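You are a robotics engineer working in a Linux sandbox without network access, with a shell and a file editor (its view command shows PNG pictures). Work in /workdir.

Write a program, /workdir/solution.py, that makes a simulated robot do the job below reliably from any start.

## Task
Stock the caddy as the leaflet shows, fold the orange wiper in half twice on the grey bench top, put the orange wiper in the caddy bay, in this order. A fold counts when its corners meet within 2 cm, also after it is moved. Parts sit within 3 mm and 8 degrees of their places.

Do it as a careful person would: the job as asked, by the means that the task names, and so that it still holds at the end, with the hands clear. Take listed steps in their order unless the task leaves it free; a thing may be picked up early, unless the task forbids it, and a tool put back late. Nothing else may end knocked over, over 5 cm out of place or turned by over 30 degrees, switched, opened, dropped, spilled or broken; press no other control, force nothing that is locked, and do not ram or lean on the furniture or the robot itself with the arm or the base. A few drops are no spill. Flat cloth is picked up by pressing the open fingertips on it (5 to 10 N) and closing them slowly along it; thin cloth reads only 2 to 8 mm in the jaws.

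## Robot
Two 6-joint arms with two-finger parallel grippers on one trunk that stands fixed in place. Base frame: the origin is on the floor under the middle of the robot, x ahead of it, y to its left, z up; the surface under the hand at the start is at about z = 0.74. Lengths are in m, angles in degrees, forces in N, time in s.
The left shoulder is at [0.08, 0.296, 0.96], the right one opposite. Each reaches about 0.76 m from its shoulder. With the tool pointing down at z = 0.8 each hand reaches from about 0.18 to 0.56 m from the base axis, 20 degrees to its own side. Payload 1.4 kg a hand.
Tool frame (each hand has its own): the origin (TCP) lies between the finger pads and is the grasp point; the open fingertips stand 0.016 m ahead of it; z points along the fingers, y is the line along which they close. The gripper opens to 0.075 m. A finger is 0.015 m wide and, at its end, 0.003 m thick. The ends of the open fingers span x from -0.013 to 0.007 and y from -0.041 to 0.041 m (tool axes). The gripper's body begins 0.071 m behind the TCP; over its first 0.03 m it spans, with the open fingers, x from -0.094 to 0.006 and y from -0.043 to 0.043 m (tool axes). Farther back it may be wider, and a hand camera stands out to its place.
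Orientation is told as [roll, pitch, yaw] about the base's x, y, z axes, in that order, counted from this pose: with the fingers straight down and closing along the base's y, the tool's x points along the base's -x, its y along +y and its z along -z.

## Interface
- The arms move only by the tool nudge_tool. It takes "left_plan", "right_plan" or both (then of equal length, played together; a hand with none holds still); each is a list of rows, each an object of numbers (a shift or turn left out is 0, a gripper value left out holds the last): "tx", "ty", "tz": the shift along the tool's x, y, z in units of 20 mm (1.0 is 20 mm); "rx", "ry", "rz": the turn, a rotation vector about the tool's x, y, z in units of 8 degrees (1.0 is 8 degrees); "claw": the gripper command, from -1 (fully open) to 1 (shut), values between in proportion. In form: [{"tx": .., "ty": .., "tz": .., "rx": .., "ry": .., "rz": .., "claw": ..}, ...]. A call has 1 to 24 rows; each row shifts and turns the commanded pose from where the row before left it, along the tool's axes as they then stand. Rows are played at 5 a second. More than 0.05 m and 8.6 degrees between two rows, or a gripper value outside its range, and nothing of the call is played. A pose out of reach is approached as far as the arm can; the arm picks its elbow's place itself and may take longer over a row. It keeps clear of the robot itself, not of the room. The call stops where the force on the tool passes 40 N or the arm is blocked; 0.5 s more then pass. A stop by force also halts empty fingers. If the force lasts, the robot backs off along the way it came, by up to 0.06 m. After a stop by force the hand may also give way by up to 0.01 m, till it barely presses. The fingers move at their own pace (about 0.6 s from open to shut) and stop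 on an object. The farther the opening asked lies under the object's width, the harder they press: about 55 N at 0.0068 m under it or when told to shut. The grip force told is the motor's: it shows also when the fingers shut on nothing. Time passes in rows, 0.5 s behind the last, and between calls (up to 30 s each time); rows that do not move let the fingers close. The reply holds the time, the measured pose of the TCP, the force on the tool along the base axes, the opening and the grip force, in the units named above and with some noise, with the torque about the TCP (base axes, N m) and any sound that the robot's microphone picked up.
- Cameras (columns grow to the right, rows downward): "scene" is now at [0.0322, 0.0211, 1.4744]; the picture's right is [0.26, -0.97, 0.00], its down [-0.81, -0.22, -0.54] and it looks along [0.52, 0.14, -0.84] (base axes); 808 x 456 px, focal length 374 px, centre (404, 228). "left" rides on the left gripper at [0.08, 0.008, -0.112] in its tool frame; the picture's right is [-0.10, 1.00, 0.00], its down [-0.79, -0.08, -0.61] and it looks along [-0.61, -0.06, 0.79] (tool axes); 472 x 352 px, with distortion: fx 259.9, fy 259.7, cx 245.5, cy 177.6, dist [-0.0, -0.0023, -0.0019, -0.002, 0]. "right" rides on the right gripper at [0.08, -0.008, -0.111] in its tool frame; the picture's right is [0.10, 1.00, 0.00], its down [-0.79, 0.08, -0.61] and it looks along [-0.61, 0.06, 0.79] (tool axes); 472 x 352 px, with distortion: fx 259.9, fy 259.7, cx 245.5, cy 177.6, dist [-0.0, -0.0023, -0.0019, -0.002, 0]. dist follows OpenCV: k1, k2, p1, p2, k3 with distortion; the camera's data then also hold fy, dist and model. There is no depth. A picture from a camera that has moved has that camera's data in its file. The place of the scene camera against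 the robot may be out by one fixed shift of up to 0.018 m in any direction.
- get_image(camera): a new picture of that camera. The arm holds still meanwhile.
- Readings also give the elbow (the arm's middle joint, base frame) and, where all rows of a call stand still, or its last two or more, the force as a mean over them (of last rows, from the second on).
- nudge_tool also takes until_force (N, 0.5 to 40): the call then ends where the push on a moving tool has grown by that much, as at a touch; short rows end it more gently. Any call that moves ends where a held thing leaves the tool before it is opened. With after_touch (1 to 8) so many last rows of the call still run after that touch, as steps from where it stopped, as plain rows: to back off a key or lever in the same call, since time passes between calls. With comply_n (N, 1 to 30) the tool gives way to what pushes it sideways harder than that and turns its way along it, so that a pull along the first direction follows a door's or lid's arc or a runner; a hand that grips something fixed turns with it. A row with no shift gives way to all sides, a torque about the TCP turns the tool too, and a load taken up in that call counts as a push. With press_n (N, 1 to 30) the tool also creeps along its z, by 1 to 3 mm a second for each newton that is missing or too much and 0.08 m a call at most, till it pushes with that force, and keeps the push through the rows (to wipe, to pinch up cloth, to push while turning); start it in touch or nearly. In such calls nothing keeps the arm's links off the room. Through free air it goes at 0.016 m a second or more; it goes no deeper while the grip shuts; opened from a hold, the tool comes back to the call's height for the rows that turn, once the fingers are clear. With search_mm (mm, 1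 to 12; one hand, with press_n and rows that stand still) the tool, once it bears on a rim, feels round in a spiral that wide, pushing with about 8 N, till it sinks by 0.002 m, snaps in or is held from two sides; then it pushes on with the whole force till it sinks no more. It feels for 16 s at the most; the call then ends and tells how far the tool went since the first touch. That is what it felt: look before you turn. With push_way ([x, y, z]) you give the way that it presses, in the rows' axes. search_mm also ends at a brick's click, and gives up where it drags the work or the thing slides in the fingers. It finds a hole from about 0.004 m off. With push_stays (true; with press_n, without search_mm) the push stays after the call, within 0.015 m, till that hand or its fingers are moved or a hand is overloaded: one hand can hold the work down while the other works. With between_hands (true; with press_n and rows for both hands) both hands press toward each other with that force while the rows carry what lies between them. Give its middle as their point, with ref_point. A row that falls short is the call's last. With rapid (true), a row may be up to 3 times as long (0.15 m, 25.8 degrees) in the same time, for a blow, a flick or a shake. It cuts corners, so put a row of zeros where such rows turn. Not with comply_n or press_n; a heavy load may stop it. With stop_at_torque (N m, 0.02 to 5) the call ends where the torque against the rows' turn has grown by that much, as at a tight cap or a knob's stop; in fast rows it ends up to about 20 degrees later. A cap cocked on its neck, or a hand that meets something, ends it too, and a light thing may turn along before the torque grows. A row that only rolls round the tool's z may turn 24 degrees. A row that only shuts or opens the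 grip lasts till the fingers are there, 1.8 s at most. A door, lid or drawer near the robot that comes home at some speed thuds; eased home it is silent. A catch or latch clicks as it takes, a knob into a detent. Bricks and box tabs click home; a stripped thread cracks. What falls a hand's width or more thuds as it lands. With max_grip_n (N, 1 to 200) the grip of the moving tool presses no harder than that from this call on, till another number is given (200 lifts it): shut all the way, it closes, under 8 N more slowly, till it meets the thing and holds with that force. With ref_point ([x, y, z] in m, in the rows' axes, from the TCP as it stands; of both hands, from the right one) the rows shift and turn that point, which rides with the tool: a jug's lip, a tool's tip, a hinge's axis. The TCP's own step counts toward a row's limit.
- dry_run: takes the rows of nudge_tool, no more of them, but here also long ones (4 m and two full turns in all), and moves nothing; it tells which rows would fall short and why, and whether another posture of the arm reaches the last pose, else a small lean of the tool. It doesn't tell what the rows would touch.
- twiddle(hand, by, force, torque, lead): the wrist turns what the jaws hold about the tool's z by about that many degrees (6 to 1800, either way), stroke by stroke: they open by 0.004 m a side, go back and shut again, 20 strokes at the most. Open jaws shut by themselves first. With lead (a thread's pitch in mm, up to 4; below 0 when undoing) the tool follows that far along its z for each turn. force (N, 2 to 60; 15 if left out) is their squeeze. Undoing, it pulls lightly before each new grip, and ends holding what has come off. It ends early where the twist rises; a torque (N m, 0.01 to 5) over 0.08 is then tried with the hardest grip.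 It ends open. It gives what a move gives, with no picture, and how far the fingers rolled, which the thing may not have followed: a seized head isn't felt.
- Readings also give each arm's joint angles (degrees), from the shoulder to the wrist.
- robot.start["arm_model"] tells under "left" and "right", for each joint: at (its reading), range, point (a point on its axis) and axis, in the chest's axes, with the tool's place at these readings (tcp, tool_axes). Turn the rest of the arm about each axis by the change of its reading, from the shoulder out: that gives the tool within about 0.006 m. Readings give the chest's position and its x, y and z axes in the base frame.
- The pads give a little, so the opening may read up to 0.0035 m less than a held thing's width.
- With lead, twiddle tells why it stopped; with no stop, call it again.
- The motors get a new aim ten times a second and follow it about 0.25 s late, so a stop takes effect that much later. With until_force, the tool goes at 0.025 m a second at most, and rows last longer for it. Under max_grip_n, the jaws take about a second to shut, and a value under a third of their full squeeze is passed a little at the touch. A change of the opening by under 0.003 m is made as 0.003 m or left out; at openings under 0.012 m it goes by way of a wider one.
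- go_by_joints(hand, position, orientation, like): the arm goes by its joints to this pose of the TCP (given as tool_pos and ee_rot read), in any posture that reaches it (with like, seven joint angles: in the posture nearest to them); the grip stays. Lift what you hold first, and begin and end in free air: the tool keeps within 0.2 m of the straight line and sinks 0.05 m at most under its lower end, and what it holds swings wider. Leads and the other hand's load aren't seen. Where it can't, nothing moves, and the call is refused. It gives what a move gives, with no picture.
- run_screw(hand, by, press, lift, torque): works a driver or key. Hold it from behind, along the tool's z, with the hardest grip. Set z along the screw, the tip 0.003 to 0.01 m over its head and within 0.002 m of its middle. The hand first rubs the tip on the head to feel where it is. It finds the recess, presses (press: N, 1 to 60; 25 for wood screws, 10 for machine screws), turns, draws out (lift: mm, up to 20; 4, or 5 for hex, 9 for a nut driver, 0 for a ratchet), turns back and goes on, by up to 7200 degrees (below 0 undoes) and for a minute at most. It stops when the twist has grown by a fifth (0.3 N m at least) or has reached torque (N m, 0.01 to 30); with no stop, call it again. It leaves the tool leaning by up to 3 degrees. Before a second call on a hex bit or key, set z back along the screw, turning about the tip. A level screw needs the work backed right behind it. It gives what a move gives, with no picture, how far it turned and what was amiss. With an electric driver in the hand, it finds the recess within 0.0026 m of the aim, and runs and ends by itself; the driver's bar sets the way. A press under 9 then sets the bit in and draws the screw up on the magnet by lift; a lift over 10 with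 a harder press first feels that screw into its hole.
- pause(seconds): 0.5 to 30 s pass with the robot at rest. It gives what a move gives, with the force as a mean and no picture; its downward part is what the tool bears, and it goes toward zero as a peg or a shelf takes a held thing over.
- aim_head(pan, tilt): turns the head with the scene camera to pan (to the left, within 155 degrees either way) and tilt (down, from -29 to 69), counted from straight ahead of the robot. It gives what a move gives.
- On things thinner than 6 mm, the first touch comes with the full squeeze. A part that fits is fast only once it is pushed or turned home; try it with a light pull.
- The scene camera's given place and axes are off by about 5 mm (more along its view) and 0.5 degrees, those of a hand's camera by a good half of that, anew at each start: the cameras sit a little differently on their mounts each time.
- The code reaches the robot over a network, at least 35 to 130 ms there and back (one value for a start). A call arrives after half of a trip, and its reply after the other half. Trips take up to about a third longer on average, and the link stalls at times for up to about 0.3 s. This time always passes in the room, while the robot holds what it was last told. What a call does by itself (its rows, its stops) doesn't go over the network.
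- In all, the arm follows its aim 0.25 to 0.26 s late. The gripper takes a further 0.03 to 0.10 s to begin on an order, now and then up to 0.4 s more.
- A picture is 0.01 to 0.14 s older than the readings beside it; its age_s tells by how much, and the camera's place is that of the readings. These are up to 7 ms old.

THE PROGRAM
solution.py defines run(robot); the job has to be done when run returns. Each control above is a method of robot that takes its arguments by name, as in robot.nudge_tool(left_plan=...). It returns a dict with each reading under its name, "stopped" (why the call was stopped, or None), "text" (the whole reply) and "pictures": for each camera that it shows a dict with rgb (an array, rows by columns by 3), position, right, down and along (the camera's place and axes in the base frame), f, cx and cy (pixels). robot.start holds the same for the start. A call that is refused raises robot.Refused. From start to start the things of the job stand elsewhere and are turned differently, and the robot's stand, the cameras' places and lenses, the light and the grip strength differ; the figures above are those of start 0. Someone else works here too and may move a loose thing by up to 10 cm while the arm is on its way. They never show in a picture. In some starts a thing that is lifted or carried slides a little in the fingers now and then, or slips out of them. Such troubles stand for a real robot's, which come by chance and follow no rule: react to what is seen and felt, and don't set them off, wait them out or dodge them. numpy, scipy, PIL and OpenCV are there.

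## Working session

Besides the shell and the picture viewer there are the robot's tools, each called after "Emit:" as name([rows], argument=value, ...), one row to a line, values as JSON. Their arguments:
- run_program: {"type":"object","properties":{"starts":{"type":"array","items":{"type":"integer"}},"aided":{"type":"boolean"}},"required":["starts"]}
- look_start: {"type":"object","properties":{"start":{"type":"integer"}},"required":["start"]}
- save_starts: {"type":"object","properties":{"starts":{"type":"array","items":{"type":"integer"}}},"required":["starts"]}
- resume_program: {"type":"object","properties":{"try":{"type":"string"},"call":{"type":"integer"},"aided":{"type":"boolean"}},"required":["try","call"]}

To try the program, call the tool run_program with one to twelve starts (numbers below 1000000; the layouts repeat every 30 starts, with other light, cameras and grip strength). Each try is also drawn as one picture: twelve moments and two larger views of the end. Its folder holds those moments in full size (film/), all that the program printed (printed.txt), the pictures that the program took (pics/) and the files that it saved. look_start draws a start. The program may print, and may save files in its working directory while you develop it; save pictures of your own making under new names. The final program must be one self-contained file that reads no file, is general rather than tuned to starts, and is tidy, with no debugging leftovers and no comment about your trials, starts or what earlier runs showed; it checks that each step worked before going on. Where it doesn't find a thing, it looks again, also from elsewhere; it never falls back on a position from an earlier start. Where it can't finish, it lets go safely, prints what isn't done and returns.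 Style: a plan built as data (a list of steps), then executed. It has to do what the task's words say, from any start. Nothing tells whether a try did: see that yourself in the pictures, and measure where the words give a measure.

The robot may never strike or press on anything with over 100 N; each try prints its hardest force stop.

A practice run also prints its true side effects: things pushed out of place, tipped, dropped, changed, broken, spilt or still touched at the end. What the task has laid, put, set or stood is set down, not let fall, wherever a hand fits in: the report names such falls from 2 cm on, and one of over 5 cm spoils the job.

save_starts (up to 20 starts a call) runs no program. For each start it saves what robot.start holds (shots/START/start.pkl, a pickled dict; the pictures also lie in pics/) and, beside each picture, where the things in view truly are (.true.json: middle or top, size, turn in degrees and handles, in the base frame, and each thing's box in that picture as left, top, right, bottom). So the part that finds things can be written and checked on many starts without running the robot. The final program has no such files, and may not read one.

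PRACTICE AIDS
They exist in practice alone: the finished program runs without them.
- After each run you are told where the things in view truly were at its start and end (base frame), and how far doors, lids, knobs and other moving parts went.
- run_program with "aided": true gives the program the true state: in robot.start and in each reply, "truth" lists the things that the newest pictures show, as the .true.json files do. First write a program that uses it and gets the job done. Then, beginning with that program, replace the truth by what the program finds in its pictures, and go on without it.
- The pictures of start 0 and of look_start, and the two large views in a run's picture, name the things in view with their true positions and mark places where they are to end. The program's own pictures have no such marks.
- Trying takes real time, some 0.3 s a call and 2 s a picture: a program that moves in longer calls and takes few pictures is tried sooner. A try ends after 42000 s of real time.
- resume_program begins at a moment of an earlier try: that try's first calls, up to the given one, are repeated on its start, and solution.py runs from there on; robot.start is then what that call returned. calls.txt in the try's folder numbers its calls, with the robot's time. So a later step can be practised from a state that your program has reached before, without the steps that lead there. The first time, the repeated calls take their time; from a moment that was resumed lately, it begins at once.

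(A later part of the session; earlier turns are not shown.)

```bash
cd /workdir/dev; python3 - <<'EOF'
s=open('src/40_room.py').read()
s=s.replace('''        tracks[hand][1:] = plan_track(room, hand, tracks[hand], beside, widest, free_end, berth)
    return''','''        tracks[hand][1:] = plan_track(room, hand, tracks[hand], beside, widest, free_end, berth)
    balls = {hand: [balls_at(hand, pose, rig.arms[hand].opening) for pose in track] for hand, track in tracks.items()}
    for gaps in [list(map(balls_apart, *balls.values()))] + [list(map(room.clearance, balls[hand])) for hand in wishes]:
        if min(gaps) < min(gaps[0] - 0.003, 0.0):
            dbg('gaps', np.round(gaps, 3))  #dbg
            raise Trouble("there is no free way for the arms")
    return''')
open('src/40_room.py','w').write(s)

s=open('src/62_handling.py').read()
s=s.replace('''def best_holds(room, pinches):
    """The cheapest holds, out of several pinches for each hand, that keep the arms apart; and their cost."""''','''def best_holds(room, pinches, idle=None):
    """The cheapest holds, out of several pinches for each hand, that keep the arms apart; and their cost.

    idle holds the balls of an arm that stays where it is.
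    """''')
s=s.replace('''        if cost < least and len(holds) == 2:
            cost += crowding(min(map(balls_apart, *balls)) - 0.012, 0.025)''','''        if cost < least:
            cost += crowding(min(map(balls_apart, balls[0], [idle] * 2 if idle else balls[1])) - 0.012, 0.025)''')
s=s.replace('''def choose_holds(room, pinches):
    holds, cost = best_holds(room, pinches)''','''def choose_holds(room, pinches, idle=None):
    holds, cost = best_holds(room, pinches, idle)''')
s=s.replace('''    if min(rig.arms[hand].opening for hand in holds) < EMPTY:
        raise''','''    if not all(EMPTY <= rig.arms[hand].opening < 0.012 for hand in holds):
        raise''')
s=s.replace("PLY, EMPTY = 0.002, 0.0005","PLY, EMPTY = 0.002, 0.0003")
open('src/62_handling.py','w').write(s)

s=open('src/60_wiper.py').read()
s=s.replace("axis=1) < 0.04].mean(0) - tip)","axis=1) < 0.03].mean(0) - tip)")
open('src/60_wiper.py','w').write(s)

s=open('src/64_spreading.py').read()
a=s.index('def gathers_near'); b=s.index('def trail')
s=s[:a]+'''def gathers_near(room, outline, tip):
    """For some directions the pinch that stands astride a tip and pushes its edges together."""
    offsets = outline.points[np.linalg.norm(outline.points - tip, axis=1) < 0.03] - tip
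    pinches = []
    for turn, facing in product((0, -15, 15, -30, 30), (1, -1)):
        ahead, across = level(outline.inward_at(tip) + turn + np.array([0, 90]))
        depth = TIP_DEPTH - 0.004 * facing
        sides = offsets[offsets @ ahead < depth + 0.002] @ across
        place = at_height(tip + (depth - 0.008) * ahead + across * (sides.min() + sides.max()) / 2, BENCH_Z)
        pinches.append(Pinch(place, across, max(np.ptp(sides), 0.02) + 0.016, 0.008 * ahead, facing * ahead, (turn / 12) ** 2))
    return pinches


def take_tips(rig, room, outline, wanted, pinches_near):
    """Pinch tips of the outline, each where a look from close by shows it."""
    idle = next((arm.balls for hand, arm in rig.arms.items() if hand not in wanted), None)
    pinches = {hand: pinches_near(room, outline, tip) for hand, tip in wanted.items()}
    holds = choose_holds(room, pinches, idle)
    hover_over(rig, room, holds, 0.06)
    for hand, tip in wanted.items():
        closer = Outline(rig.look(hand), holds[hand].pinch.place)
        near = np.linalg.norm(closer.points - tip, axis=1) < 0.035
        if not near.any():
            raise Trouble("the wiper is not where it was")
        nearest = np.flatnonzero(near)[(closer.points[near] @ level(outline.inward_at(tip))).argmin()]
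        dbg('closer', hand, tip[:2], np.round(1e3 * (closer.points[nearest] - tip)[:2]), closer.sure[nearest])  #dbg
        if closer.sure[nearest] and pinches_near is gathers_near:
            pinches[hand] = gathers_near(room, closer, closer.points[nearest])
        elif closer.sure[nearest]:
            pinches[hand] = [pinch.moved(pose_of(closer.points[nearest] - tip)) for pinch in pinches[hand]]
        pinches[hand] = [replace(pinch, facing=level(holds[hand].heading)) for pinch in pinches[hand]
                         if pinch.facing is None or pinch.facing @ level(holds[hand].heading) > 0]
    holds = choose_holds(room, pinches, idle)
    hover_over(rig, room, holds, 0.03)
    return close_on(rig, holds)


def take_one_ply(rig, room, hand, heading, choices):
    """Pinch the tip that points toward a heading; again and in other ways while that takes no ply or several."""
    for left, pinches_near in reversed(list(enumerate(reversed(choices)))):
        outline = Outline(rig.look("scene"))
        try:
            take_tips(rig, room, outline, {hand: outline.farthest(heading)}, pinches_near)
            if rig.arms[hand].opening < ONE_PLY or not left:
                return
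        except Trouble:
            if not left:
                raise
        let_go(rig, room, [hand])


'''+s[b:]
a=s.index('def unfold'); b=s.index('def tip_cost')
s=s[:a]+'''def unfold(rig, room, heading):
    """Open the cloth corner by corner: what trails behind when it is drawn out is one of its own corners."""
    start, length = working_corner(room), DIAGONAL - TIP_DEPTH
    for count in range(5):
        take_one_ply(rig, room, "right", heading, (gathers_near, pleats_near, pleats_near))
        draw_along(rig, room, {"right": start + [0.12, -0.04 - length, 0]}, {"right": tool_axes(50, 10)}, level(-90), length)
        offsets = Outline(rig.look("scene")).points - tips(rig)["right"]
        trailing = offsets[np.linalg.norm(offsets, axis=1).argmax()]
        heading = heading_of(trailing)
        dbg('# drawn', np.linalg.norm(trailing)); W('drawn')  #dbg
        if np.linalg.norm(trailing) > length - 0.05 - 0.01 * count:
            break
        let_go(rig, room)
    else:
        raise Trouble("the wiper does not fall open")
    take_one_ply(rig, room, "left", heading, (gathers_near, gathers_near, pleats_near))
    ends = {"left": start + [0.22, -0.02, 0], "right": start + [0.22, -0.015 - span_of(rig), 0]}
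    draw_along(rig, room, ends, {"left": tool_axes(-50, 35), "right": tool_axes(50, 10)}, level(0), DIAGONAL / 2)
    let_go(rig, room, ["right"])
    rig.look('scene'); dbg('# triangle'); W('triangle')  #dbg
    take_one_ply(rig, room, "right", 180, (pleats_near,) * 3)
    shake_out(rig, room)


'''+s[b:]
a=s.index('def smooth')
s=s[:a]+'''def smooth(rig, room, outline, left, right):
    """Lift the cloth by the ends of a hem and lay it out flat with that hem nearest."""
    holds = take_tips(rig, room, outline, {"left": left, "right": right}, gathers_near)
    turn, start = wrapped(-90 - heading_of(right - left)), working_corner(room) + [0.03, -0.02, 0]

    def landing(span):
        ends = {"left": start, "right": start - span * level(90)}
        return choose_holds(room, {hand: [replace(hold.pinch.moved(taking(hold.pinch.at(0), turn + more, ends[hand])), cost=(more / 15) ** 2)
                                          for more in (0, -20, 20, -45, 45, -90, 90)] for hand, hold in holds.items()})

    first = landing(span_of(rig))
    carry_wiper(rig, room, {hand: hold.pinch.at(0) + [0.3, 0, 0.3] for hand, hold in first.items()}, {hand: hold.axes for hand, hold in first.items()})
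    stretch(rig, WIPER_SIDE - TIP_DEPTH)
    lay_out(rig, room, landing(span_of(rig)), level(180), 0.275)
    park(rig, room)


def spread_wiper(rig, room, outline, attempt):
    """One go at getting the cloth flat, by the means that its outline and the goes so far suggest."""
    hems = [(hem_cost(room, outline, *pair), *(corner.point for corner in pair)) for pair in permutations(outline.corners, 2)]
    cost, left, right = min(hems, key=lambda hem: hem[0], default=(np.inf, None, None))
    dbg('hem cost', round(cost, 1), left, right)  #dbg
    if cost < 7 and outline.area > 0.05 and attempt % 5 < 4:
        smooth(rig, room, outline, left, right)
    else:
        best = min(outline.corners, key=lambda corner: tip_cost(room, corner), default=None)
        unfold(rig, room, heading_of(best.point - outline.middle) if attempt and best else -125)
'''
s=s.replace("TIP_DEPTH = 0.022","TIP_DEPTH = 0.017\nONE_PLY = 0.0031")
open('src/64_spreading.py','w').write(s)
s=open('src/10_arm.py').read()
s=s.replace('''    @property
    def point(self):
        return self.pose[:3, 3]
''','''    @property
    def point(self):
        return self.pose[:3, 3]

    @property
    def balls(self):
        return balls_at(self.hand, self.pose, self.opening)
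''').replace("[balls_at(hand, arm.pose, arm.opening) for hand, arm in self.arms.items() if hand != camera]","[arm.balls for hand, arm in self.arms.items() if hand != camera]")
open('src/10_arm.py','w').write(s)
s=open('src/40_room.py').read()
s=s.replace('''def travel(rig, room, goals, height=BENCH_Z + 0.13, **options):
    ways = {hand: arch(hand, rig.arms[hand].pose, goal, height) for hand, goal in goals.items()}
''','''def travel(rig, room, goals, height=BENCH_Z + 0.13, **options):
    """Take hands to poses: over an arch of a height, or directly where they are close by."""
    gaps = np.array([gap(rig.arms[hand].pose, goal) for hand, goal in goals.items()])
    close_by = (gaps < (0.06, 50)).all()
    ways = {hand: arch(hand, rig.arms[hand].pose, goal, 0 if close_by else height, 3 if close_by else 8) for hand, goal in goals.items()}
''')
s=s.replace('''    shares = np.linspace(0, 1, count - 1)''','''    shares = np.linspace(0, 1, count - 1)''')
open('src/40_room.py','w').write(s)
EOF
sed -i 's/range(4):/range(5):/' c36.py; python3 build.py c36.py; cat > SS.sh <<'EOF'
#!/bin/bash
# SS.sh N cols scale : one-line digests of the last N runs + montage
cd /workdir/dev; RS=$(ls ../runs | tail -$1)
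for R in $RS; do echo == $R; grep -E "TROUB|hem cost|# drawn|closed \[0|Error|# [a-z]*[0-9]* 0|misfit|gaps|fold1 err.*all 0.0|strip fold1|width${X:+|$X}" ../runs/$R/log.txt | sed 's/np.float64//g; s/array//g; s/\[\([0-9]*\)s c\([0-9]*\) t[0-9.]*\]//; s/\(hem cost [0-9.inf]*\).*/\1/; s/\(# drawn 0\....\).*/\1/; s/closed/c/; s/\(width 0\....\).*/\1/; s/ \+/ /g' | tr '\n' ';' | cut -c1-${C:-1500}; echo; done; python3 sv.py $2 $3 $RS; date
EOF
chmod +x SS.sh
```

```text
(no output)
```

Emit:
run_program(starts=[5,10,22,25,6,15], aided=true)

```text
start 5: the program ran to its end; ended at 33 s after 20 calls; force stops 0; side effects: none; picture: runs/085_start5/film.png
truly, at the start (base frame, m): oil bottle middle [0.484, 0.358, 0.784], turned 125.0 degrees; spirit bottle middle [0.522, 0.534, 0.778], turned -100.0 degrees; grease pot middle [0.558, 0.401, 0.764], turned -142.0 degrees; polish bottle middle [0.389, 0.493, 0.774], turned 100.0 degrees; swab tube middle [0.729, 0.411, 0.78], turned -170.0 degrees; brass brush middle [0.505, 0.45, 0.781], turned -93.0 degrees; go gauge middle [0.408, 0.442, 0.773], turned -98.0 degrees; loupe middle [0.614, 0.388, 0.761], turned 88.0 degrees; no-go gauge middle [0.298, 0.451, 0.773], turned -85.0 degrees; bristle brush middle [0.367, 0.337, 0.781], turned -95.0 degrees; orange wiper middle [0.541, -0.046, 0.763], its own corners [[0.544, -0.053, 0.743], [0.485, -0.125, 0.741], [0.559, -0.022, 0.741], [0.564, 0.069, 0.741]], 24% lying open; caddy bay top [0.398, 0.205, 0.744], turned -90.0 degrees; care caddy middle [0.448, 0.205, 0.752], turned -90.0 degrees
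truly, at the end (base frame, m): oil bottle middle [0.484, 0.358, 0.784], turned 125.0 degrees; spirit bottle middle [0.522, 0.534, 0.778], turned -100.0 degrees; grease pot middle [0.558, 0.401, 0.764], turned -142.0 degrees; polish bottle middle [0.389, 0.493, 0.774], turned 100.0 degrees; swab tube middle [0.729, 0.411, 0.78], turned -170.0 degrees; brass brush middle [0.505, 0.45, 0.781], turned -93.0 degrees; go gauge middle [0.408, 0.442, 0.773], turned -98.0 degrees; loupe middle [0.614, 0.388, 0.761], turned 88.0 degrees; no-go gauge middle [0.298, 0.451, 0.773], turned -85.0 degrees; bristle brush middle [0.367, 0.337, 0.781], turned -95.0 degrees; orange wiper middle [0.538, -0.039, 0.761], its own corners [[0.538, -0.037, 0.741], [0.486, -0.117, 0.741], [0.562, -0.02, 0.741], [0.565, 0.069, 0.741]], 24% lying open; grey bench top top [0.598, -0.01, 0.74], turned -90.0 degrees; caddy bay top [0.398, 0.205, 0.744], turned -90.0 degrees; care caddy middle [0.448, 0.205, 0.752], turned -90.0 degrees; leaflet middle [0.744, 0.136, 0.873], turned -83.0 degrees

start 10: the program ran to its end; ended at 245 s after 138 calls; force stops 0; side effects: press wiper is still touched; picture: runs/085_start10/film.png
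truly, at the start (base frame, m): oil bottle middle [0.657, 0.218, 0.784], turned -141.0 degrees; spirit bottle middle [0.432, 0.379, 0.778], turned 60.0 degrees; grease pot middle [0.621, 0.282, 0.764], turned 175.0 degrees; polish bottle middle [0.462, 0.266, 0.774], turned -141.0 degrees; brass brush middle [0.516, 0.292, 0.781], turned -58.0 degrees; go gauge middle [0.35, 0.187, 0.773], turned -100.0 degrees; loupe middle [0.541, 0.198, 0.761], turned 136.0 degrees; no-go gauge middle [0.447, 0.313, 0.773], turned -69.0 degrees; bristle brush middle [0.448, 0.192, 0.781], turned -62.0 degrees; orange wiper middle [0.545, -0.233, 0.762], its own corners [[0.55, -0.249, 0.741], [0.5, -0.331, 0.749], [0.569, -0.22, 0.741], [0.552, -0.126, 0.741]], 21% lying open; grey bench top top [0.648, -0.16, 0.74], turned -90.0 degrees; caddy bay top [0.448, 0.055, 0.744], turned -90.0 degrees; care caddy middle [0.498, 0.055, 0.752], turned -90.0 degrees
truly, at the end (base frame, m): oil bottle middle [0.657, 0.218, 0.784], turned -141.0 degrees; spirit bottle middle [0.432, 0.379, 0.778], turned 60.0 degrees; grease pot middle [0.621, 0.282, 0.764], turned 175.0 degrees; swab tube middle [0.716, 0.376, 0.78], turned 49.0 degrees; brass brush middle [0.516, 0.292, 0.781], turned -58.0 degrees; orange wiper middle [0.498, -0.277, 0.746], its own corners [[0.539, -0.095, 0.77], [0.377, -0.271, 0.753], [0.579, -0.434, 0.741], [0.383, -0.283, 0.741]], 46% lying open; caddy bay top [0.448, 0.055, 0.744], turned -90.0 degrees; care caddy middle [0.498, 0.055, 0.752], turned -90.0 degrees; leaflet middle [0.847, 0.124, 0.873], turned -88.0 degrees

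start 22: the program ran to its end; ended at 385 s after 203 calls; force stops 0; side effects: none; picture: runs/085_start22/film.png
truly, at the start (base frame, m): oil bottle middle [0.51, 0.236, 0.784], turned -8.0 degrees; spirit bottle middle [0.483, 0.383, 0.778], turned -88.0 degrees; grease pot middle [0.6, 0.145, 0.764], turned -93.0 degrees; polish bottle middle [0.619, 0.246, 0.774], turned 14.0 degrees; swab tube middle [0.284, 0.372, 0.78], turned 147.0 degrees; brass brush middle [0.437, 0.232, 0.781], turned -111.0 degrees; go gauge middle [0.317, 0.189, 0.773], turned -103.0 degrees; loupe middle [0.303, 0.226, 0.761], turned 92.0 degrees; no-go gauge middle [0.312, 0.273, 0.773], turned -71.0 degrees; bristle brush middle [0.441, 0.19, 0.781], turned -72.0 degrees; orange wiper middle [0.458, -0.279, 0.765], its own corners [[0.468, -0.284, 0.741], [0.403, -0.355, 0.741], [0.501, -0.26, 0.76], [0.473, -0.17, 0.741]], 19% lying open; grey bench top top [0.548, -0.16, 0.74], turned -90.0 degrees; caddy bay top [0.348, 0.055, 0.744], turned -90.0 degrees; care caddy middle [0.398, 0.055, 0.752], turned -90.0 degrees
truly, at the end (base frame, m): oil bottle middle [0.51, 0.236, 0.784], turned -8.0 degrees; spirit bottle middle [0.483, 0.383, 0.778], turned -88.0 degrees; grease pot middle [0.6, 0.145, 0.764], turned -93.0 degrees; polish bottle middle [0.619, 0.246, 0.774], turned 14.0 degrees; swab tube middle [0.284, 0.372, 0.78], turned 147.0 degrees; brass brush middle [0.437, 0.232, 0.781], turned -111.0 degrees; go gauge middle [0.317, 0.189, 0.773], turned -103.0 degrees; loupe middle [0.303, 0.226, 0.761], turned 92.0 degrees; no-go gauge middle [0.312, 0.273, 0.773], turned -71.0 degrees; bristle brush middle [0.441, 0.19, 0.781], turned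 -72.0 degrees; orange wiper middle [0.41, -0.226, 0.744], its own corners [[0.248, -0.35, 0.755], [0.467, -0.361, 0.754], [0.511, -0.103, 0.777], [0.3, -0.069, 0.741]], 81% lying open; grey bench top top [0.548, -0.16, 0.74], turned -90.0 degrees; caddy bay top [0.348, 0.055, 0.744], turned -90.0 degrees

start 25: the program ran to its end; ended at 579 s after 292 calls; force stops 0; side effects: none; picture: runs/085_start25/film.png
truly, at the start (base frame, m): oil bottle middle [0.507, 0.265, 0.784], turned -85.0 degrees; spirit bottle middle [0.41, 0.229, 0.778], turned -69.0 degrees; grease pot middle [0.462, 0.385, 0.764], turned 4.0 degrees; polish bottle middle [0.58, 0.252, 0.774], turned -128.0 degrees; swab tube middle [0.555, 0.142, 0.78], turned 46.0 degrees; brass brush middle [0.453, 0.217, 0.781], turned -90.0 degrees; go gauge middle [0.301, 0.254, 0.773], turned -85.0 degrees; loupe middle [0.197, 0.29, 0.761], turned 62.0 degrees; no-go gauge middle [0.254, 0.328, 0.773], turned -67.0 degrees; bristle brush middle [0.225, 0.215, 0.781], turned -93.0 degrees; orange wiper middle [0.373, -0.197, 0.763], its own corners [[0.375, -0.222, 0.741], [0.304, -0.263, 0.741], [0.411, -0.177, 0.748], [0.425, -0.092, 0.741]], 23% lying open; grey bench top top [0.498, -0.16, 0.74], turned -90.0 degrees; caddy bay top [0.298, 0.055, 0.744], turned -90.0 degrees; care caddy middle [0.348, 0.055, 0.752], turned -90.0 degrees; leaflet middle [0.707, -0.02, 0.873], turned -88.0 degrees
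truly, at the end (base frame, m): oil bottle middle [0.507, 0.265, 0.784], turned -85.0 degrees; spirit bottle middle [0.41, 0.229, 0.778], turned -69.0 degrees; grease pot middle [0.462, 0.385, 0.764], turned 4.0 degrees; polish bottle middle [0.58, 0.252, 0.774], turned -128.0 degrees; swab tube middle [0.555, 0.142, 0.78], turned 46.0 degrees; brass brush middle [0.453, 0.217, 0.781], turned -90.0 degrees; go gauge middle [0.301, 0.254, 0.773], turned -85.0 degrees; loupe middle [0.197, 0.29, 0.761], turned 62.0 degrees; no-go gauge middle [0.254, 0.328, 0.773], turned -67.0 degrees; bristle brush middle [0.225, 0.215, 0.781], turned -93.0 degrees; orange wiper middle [0.433, -0.24, 0.746], its own corners [[0.492, -0.104, 0.757], [0.287, -0.123, 0.741], [0.315, -0.301, 0.744], [0.486, -0.338, 0.766]], 68% lying open; grey bench top top [0.498, -0.16, 0.74], turned -90.0 degrees; caddy bay top [0.298, 0.055, 0.744], turned -90.0 degrees

start 6: the program ran to its end; ended at 261 s after 137 calls; force stops 0; side effects: none; picture: runs/085_start6/film.png
truly, at the start (base frame, m): oil bottle middle [0.556, 0.306, 0.784], turned 54.0 degrees; spirit bottle middle [0.795, 0.426, 0.778], turned -130.0 degrees; grease pot middle [0.399, 0.462, 0.764], turned -112.0 degrees; polish bottle middle [0.328, 0.315, 0.774], turned -159.0 degrees; swab tube middle [0.443, 0.383, 0.78], turned 158.0 degrees; brass brush middle [0.502, 0.376, 0.781], turned -59.0 degrees; go gauge middle [0.495, 0.333, 0.773], turned -95.0 degrees; loupe middle [0.649, 0.418, 0.761], turned 76.0 degrees; no-go gauge middle [0.351, 0.364, 0.773], turned -58.0 degrees; bristle brush middle [0.405, 0.322, 0.781], turned -78.0 degrees; orange wiper middle [0.6, -0.101, 0.763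], its own corners [[0.59, -0.102, 0.742], [0.541, -0.19, 0.746], [0.63, -0.075, 0.759], [0.63, 0.018, 0.744]], 25% lying open; caddy bay top [0.448, 0.155, 0.744], turned -90.0 degrees; care caddy middle [0.498, 0.155, 0.752], turned -90.0 degrees
truly, at the end (base frame, m): oil bottle middle [0.556, 0.306, 0.784], turned 54.0 degrees; spirit bottle middle [0.795, 0.426, 0.778], turned -130.0 degrees; grease pot middle [0.399, 0.462, 0.764], turned -112.0 degrees; polish bottle middle [0.328, 0.315, 0.774], turned -159.0 degrees; swab tube middle [0.443, 0.383, 0.78], turned 158.0 degrees; brass brush middle [0.502, 0.376, 0.781], turned -59.0 degrees; go gauge middle [0.495, 0.333, 0.773], turned -95.0 degrees; loupe middle [0.649, 0.418, 0.761], turned 76.0 degrees; no-go gauge middle [0.351, 0.364, 0.773], turned -58.0 degrees; bristle brush middle [0.405, 0.322, 0.781], turned -78.0 degrees; orange wiper middle [0.545, -0.144, 0.746], its own corners [[0.626, -0.027, 0.763], [0.462, 0.008, 0.743], [0.403, -0.277, 0.744], [0.575, -0.287, 0.75]], 65% lying open; grey bench top top [0.648, -0.06, 0.74], turned -90.0 degrees; caddy bay top [0.448, 0.155, 0.744], turned -90.0 degrees

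start 15: the program ran to its end; ended at 451 s after 241 calls; force stops 0; side effects: none; picture: runs/085_start15/film.png
truly, at the start (base frame, m): oil bottle middle [0.523, 0.217, 0.784], turned 109.0 degrees; spirit bottle middle [0.594, 0.31, 0.778], turned -38.0 degrees; grease pot middle [0.623, 0.209, 0.764], turned -127.0 degrees; polish bottle middle [0.395, 0.28, 0.774], turned 78.0 degrees; swab tube middle [0.46, 0.299, 0.78], turned -11.0 degrees; brass brush middle [0.523, 0.279, 0.781], turned -75.0 degrees; go gauge middle [0.341, 0.217, 0.773], turned -99.0 degrees; loupe middle [0.345, 0.321, 0.761], turned -153.0 degrees; no-go gauge middle [0.343, 0.267, 0.773], turned -120.0 degrees; bristle brush middle [0.425, 0.228, 0.781], turned -87.0 degrees; orange wiper middle [0.539, -0.325, 0.765], its own corners [[0.526, -0.315, 0.741], [0.492, -0.413, 0.741], [0.579, -0.31, 0.741], [0.567, -0.213, 0.748]], 19% lying open; grey bench top top [0.598, -0.16, 0.74], turned -90.0 degrees; caddy bay top [0.398, 0.055, 0.744], turned -90.0 degrees; care caddy middle [0.448, 0.055, 0.752], turned -90.0 degrees
truly, at the end (base frame, m): oil bottle middle [0.523, 0.217, 0.784], turned 109.0 degrees; spirit bottle middle [0.594, 0.31, 0.778], turned -38.0 degrees; grease pot middle [0.623, 0.209, 0.764], turned -127.0 degrees; polish bottle middle [0.395, 0.28, 0.774], turned 78.0 degrees; swab tube middle [0.46, 0.299, 0.78], turned -11.0 degrees; brass brush middle [0.523, 0.279, 0.781], turned -75.0 degrees; go gauge middle [0.341, 0.217, 0.773], turned -99.0 degrees; loupe middle [0.345, 0.321, 0.761], turned -153.0 degrees; no-go gauge middle [0.343, 0.267, 0.773], turned -120.0 degrees; bristle brush middle [0.425, 0.228,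 0.781], turned -87.0 degrees; orange wiper middle [0.396, -0.099, 0.762], its own corners [[0.421, -0.051, 0.745], [0.477, -0.114, 0.741], [0.399, -0.095, 0.747], [0.312, -0.123, 0.75]], 20% lying open; grey bench top top [0.598, -0.16, 0.74], turned -90.0 degrees; caddy bay top [0.398, 0.055, 0.744], turned -90.0 degrees
```

```bash
cd /workdir/dev; ./SS.sh 6 11 0.55
```

```text
== 085_start10
 # cycle0 0.0191; hem cost 9.8; c [0.0018]; # drawn 0.384; c [0.002]; c [0.0022]; # cycle1 0.0709; hem cost 1.9; c [0.0022, 0.002]; # cycle2 0.079; misfit [0.2691 0.2933 0.2683 0.2928] 0.0156 -0.0105 0.0128; hem cost 3.4; TROUBLE the hands cannot take the wiper where it lies; # cycle3 0.079; misfit [0.2691 0.2934 0.2683 0.2927] 0.0156 -0.01 0.0129; hem cost 3.5; TROUBLE the hands cannot take the wiper where it lies; # cycle4 0.079; misfit [0.2691 0.2933 0.2683 0.2928] 0.0155 -0.0105 0.0128; hem cost 3.4; c [0.0018]; # drawn 0.350; c [0.0025];IndexError: too many indices for : is 1-dimensional, but 2 were indexed;

== 085_start15
 # cycle0 0.0202; hem cost 8.6; c [0.0024]; # drawn 0.196; c [0.0046]; c [0.0088]; c [0.0044]; # drawn 0.286; c [0.002]; # drawn 0.323; c [0.0004]; TROUBLE the wiper slipped out of the fingers; # cycle1 0.0167; hem cost 10.5; c [0.0015]; # drawn 0.280; c [0.002]; # drawn 0.353; c [0.0018]; c [0.0018]; # cycle2 0.0754; misfit [0.3061 0.2813 0.2703 0.2444] 0.0131 -0.0189 0.0152; hem cost 4.9; c [0.0031, 0.002]; TROUBLE a move was cut short (out of reach); # cycle3 0.0602; hem cost 2.7; TROUBLE the hands cannot take the wiper where it lies; # cycle4 0.0602; hem cost 2.7; c [0.0004]; TROUBLE the wiper slipped out of the fingers; # end 0.0174;

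== 085_start22
 # cycle0 0.0173; hem cost 9.4; c [0.0087]; c [0.0038]; # drawn 0.292; c [0.0023]; # drawn 0.304; c [0.0019]; # drawn 0.355; c [0.0019]; c [0.0023]; # cycle1 0.0713; hem cost 1.7; c [0.0019, 0.0019]; # cycle2 0.0637; hem cost 6.2; TROUBLE the hands cannot take the wiper where it lies; # cycle3 0.0637; hem cost 6.2; TROUBLE the hands cannot take the wiper where it lies; # cycle4 0.0637; hem cost 6.2; c [0.0019]; # drawn 0.368; c [0.0027]; c [0.0015]; # end 0.072;

== 085_start25
 # cycle0 0.0203; hem cost 9.9; c [0.0041]; c [0.0046]; # drawn 0.267; c [0.0014]; # drawn 0.351; c [0.0003]; c [0.0019]; c [0.0032]; # cycle1 0.0322; hem cost 12.2; c [0.0019]; # drawn 0.307; c [0.0016]; # drawn 0.320; c [0.0016]; # drawn 0.309; c [0.0016]; # drawn 0.356; c [0.0024]; c [0.0014]; # cycle2 0.082; misfit [0.3013 0.2746 0.2802 0.2912] 0.0021 -0.0119 0.0013; hem cost 2.8; c [0.0076, 0.0019]; # cycle3 0.0802; misfit [0.283 0.2975 0.2744 0.2794] 0.004 -0.0143 0.0141; hem cost 3.0; TROUBLE the hands cannot take the wiper where it lies; # cycle4 0.0802; misfit [0.283 0.2974 0.2742 0.2796] 0.004 -0.0141 0.0139; hem cost 3.1; c [0.0016]; # drawn 0.354; c [0.0024]; c [0.0019]; # end 0.062;

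== 085_start5
 # cycle0 0.0213; hem cost 11.4; c [0.0059];IndexError: too many indices for : is 1-dimensional, but 2 were indexed;

== 085_start6
 # cycle0 0.0229; hem cost 10.3; c [0.0019]; # drawn 0.381; c [0.0019]; c [0.0025]; # cycle1 0.0654; hem cost 2.6; TROUBLE the hands cannot take the wiper where it lies; # cycle2 0.0654; hem cost 2.7; TROUBLE the hands cannot take the wiper where it lies; # cycle3 0.0654; hem cost 2.6; TROUBLE the hands cannot take the wiper where it lies; # cycle4 0.0654; hem cost 2.7; c [0.0019]; # drawn 0.347; c [0.0029]; c [0.0]; c [0.0021]; # end 0.0589;

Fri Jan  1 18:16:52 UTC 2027
```

View /workdir/view/v.png

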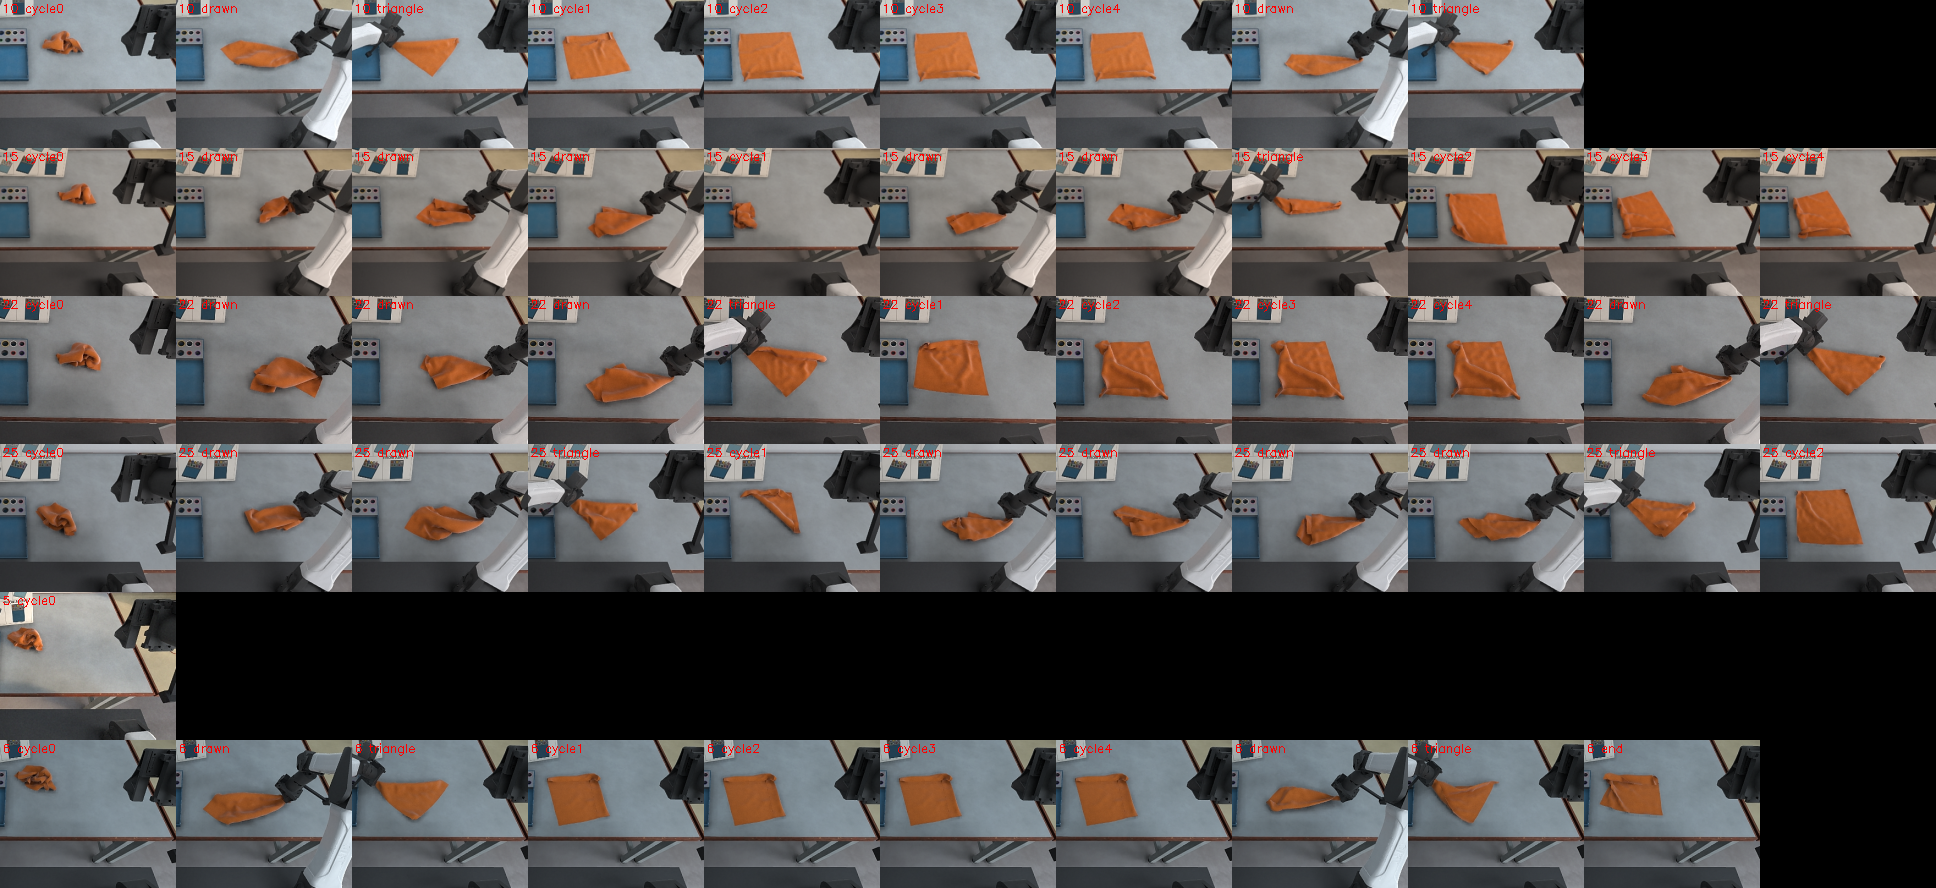

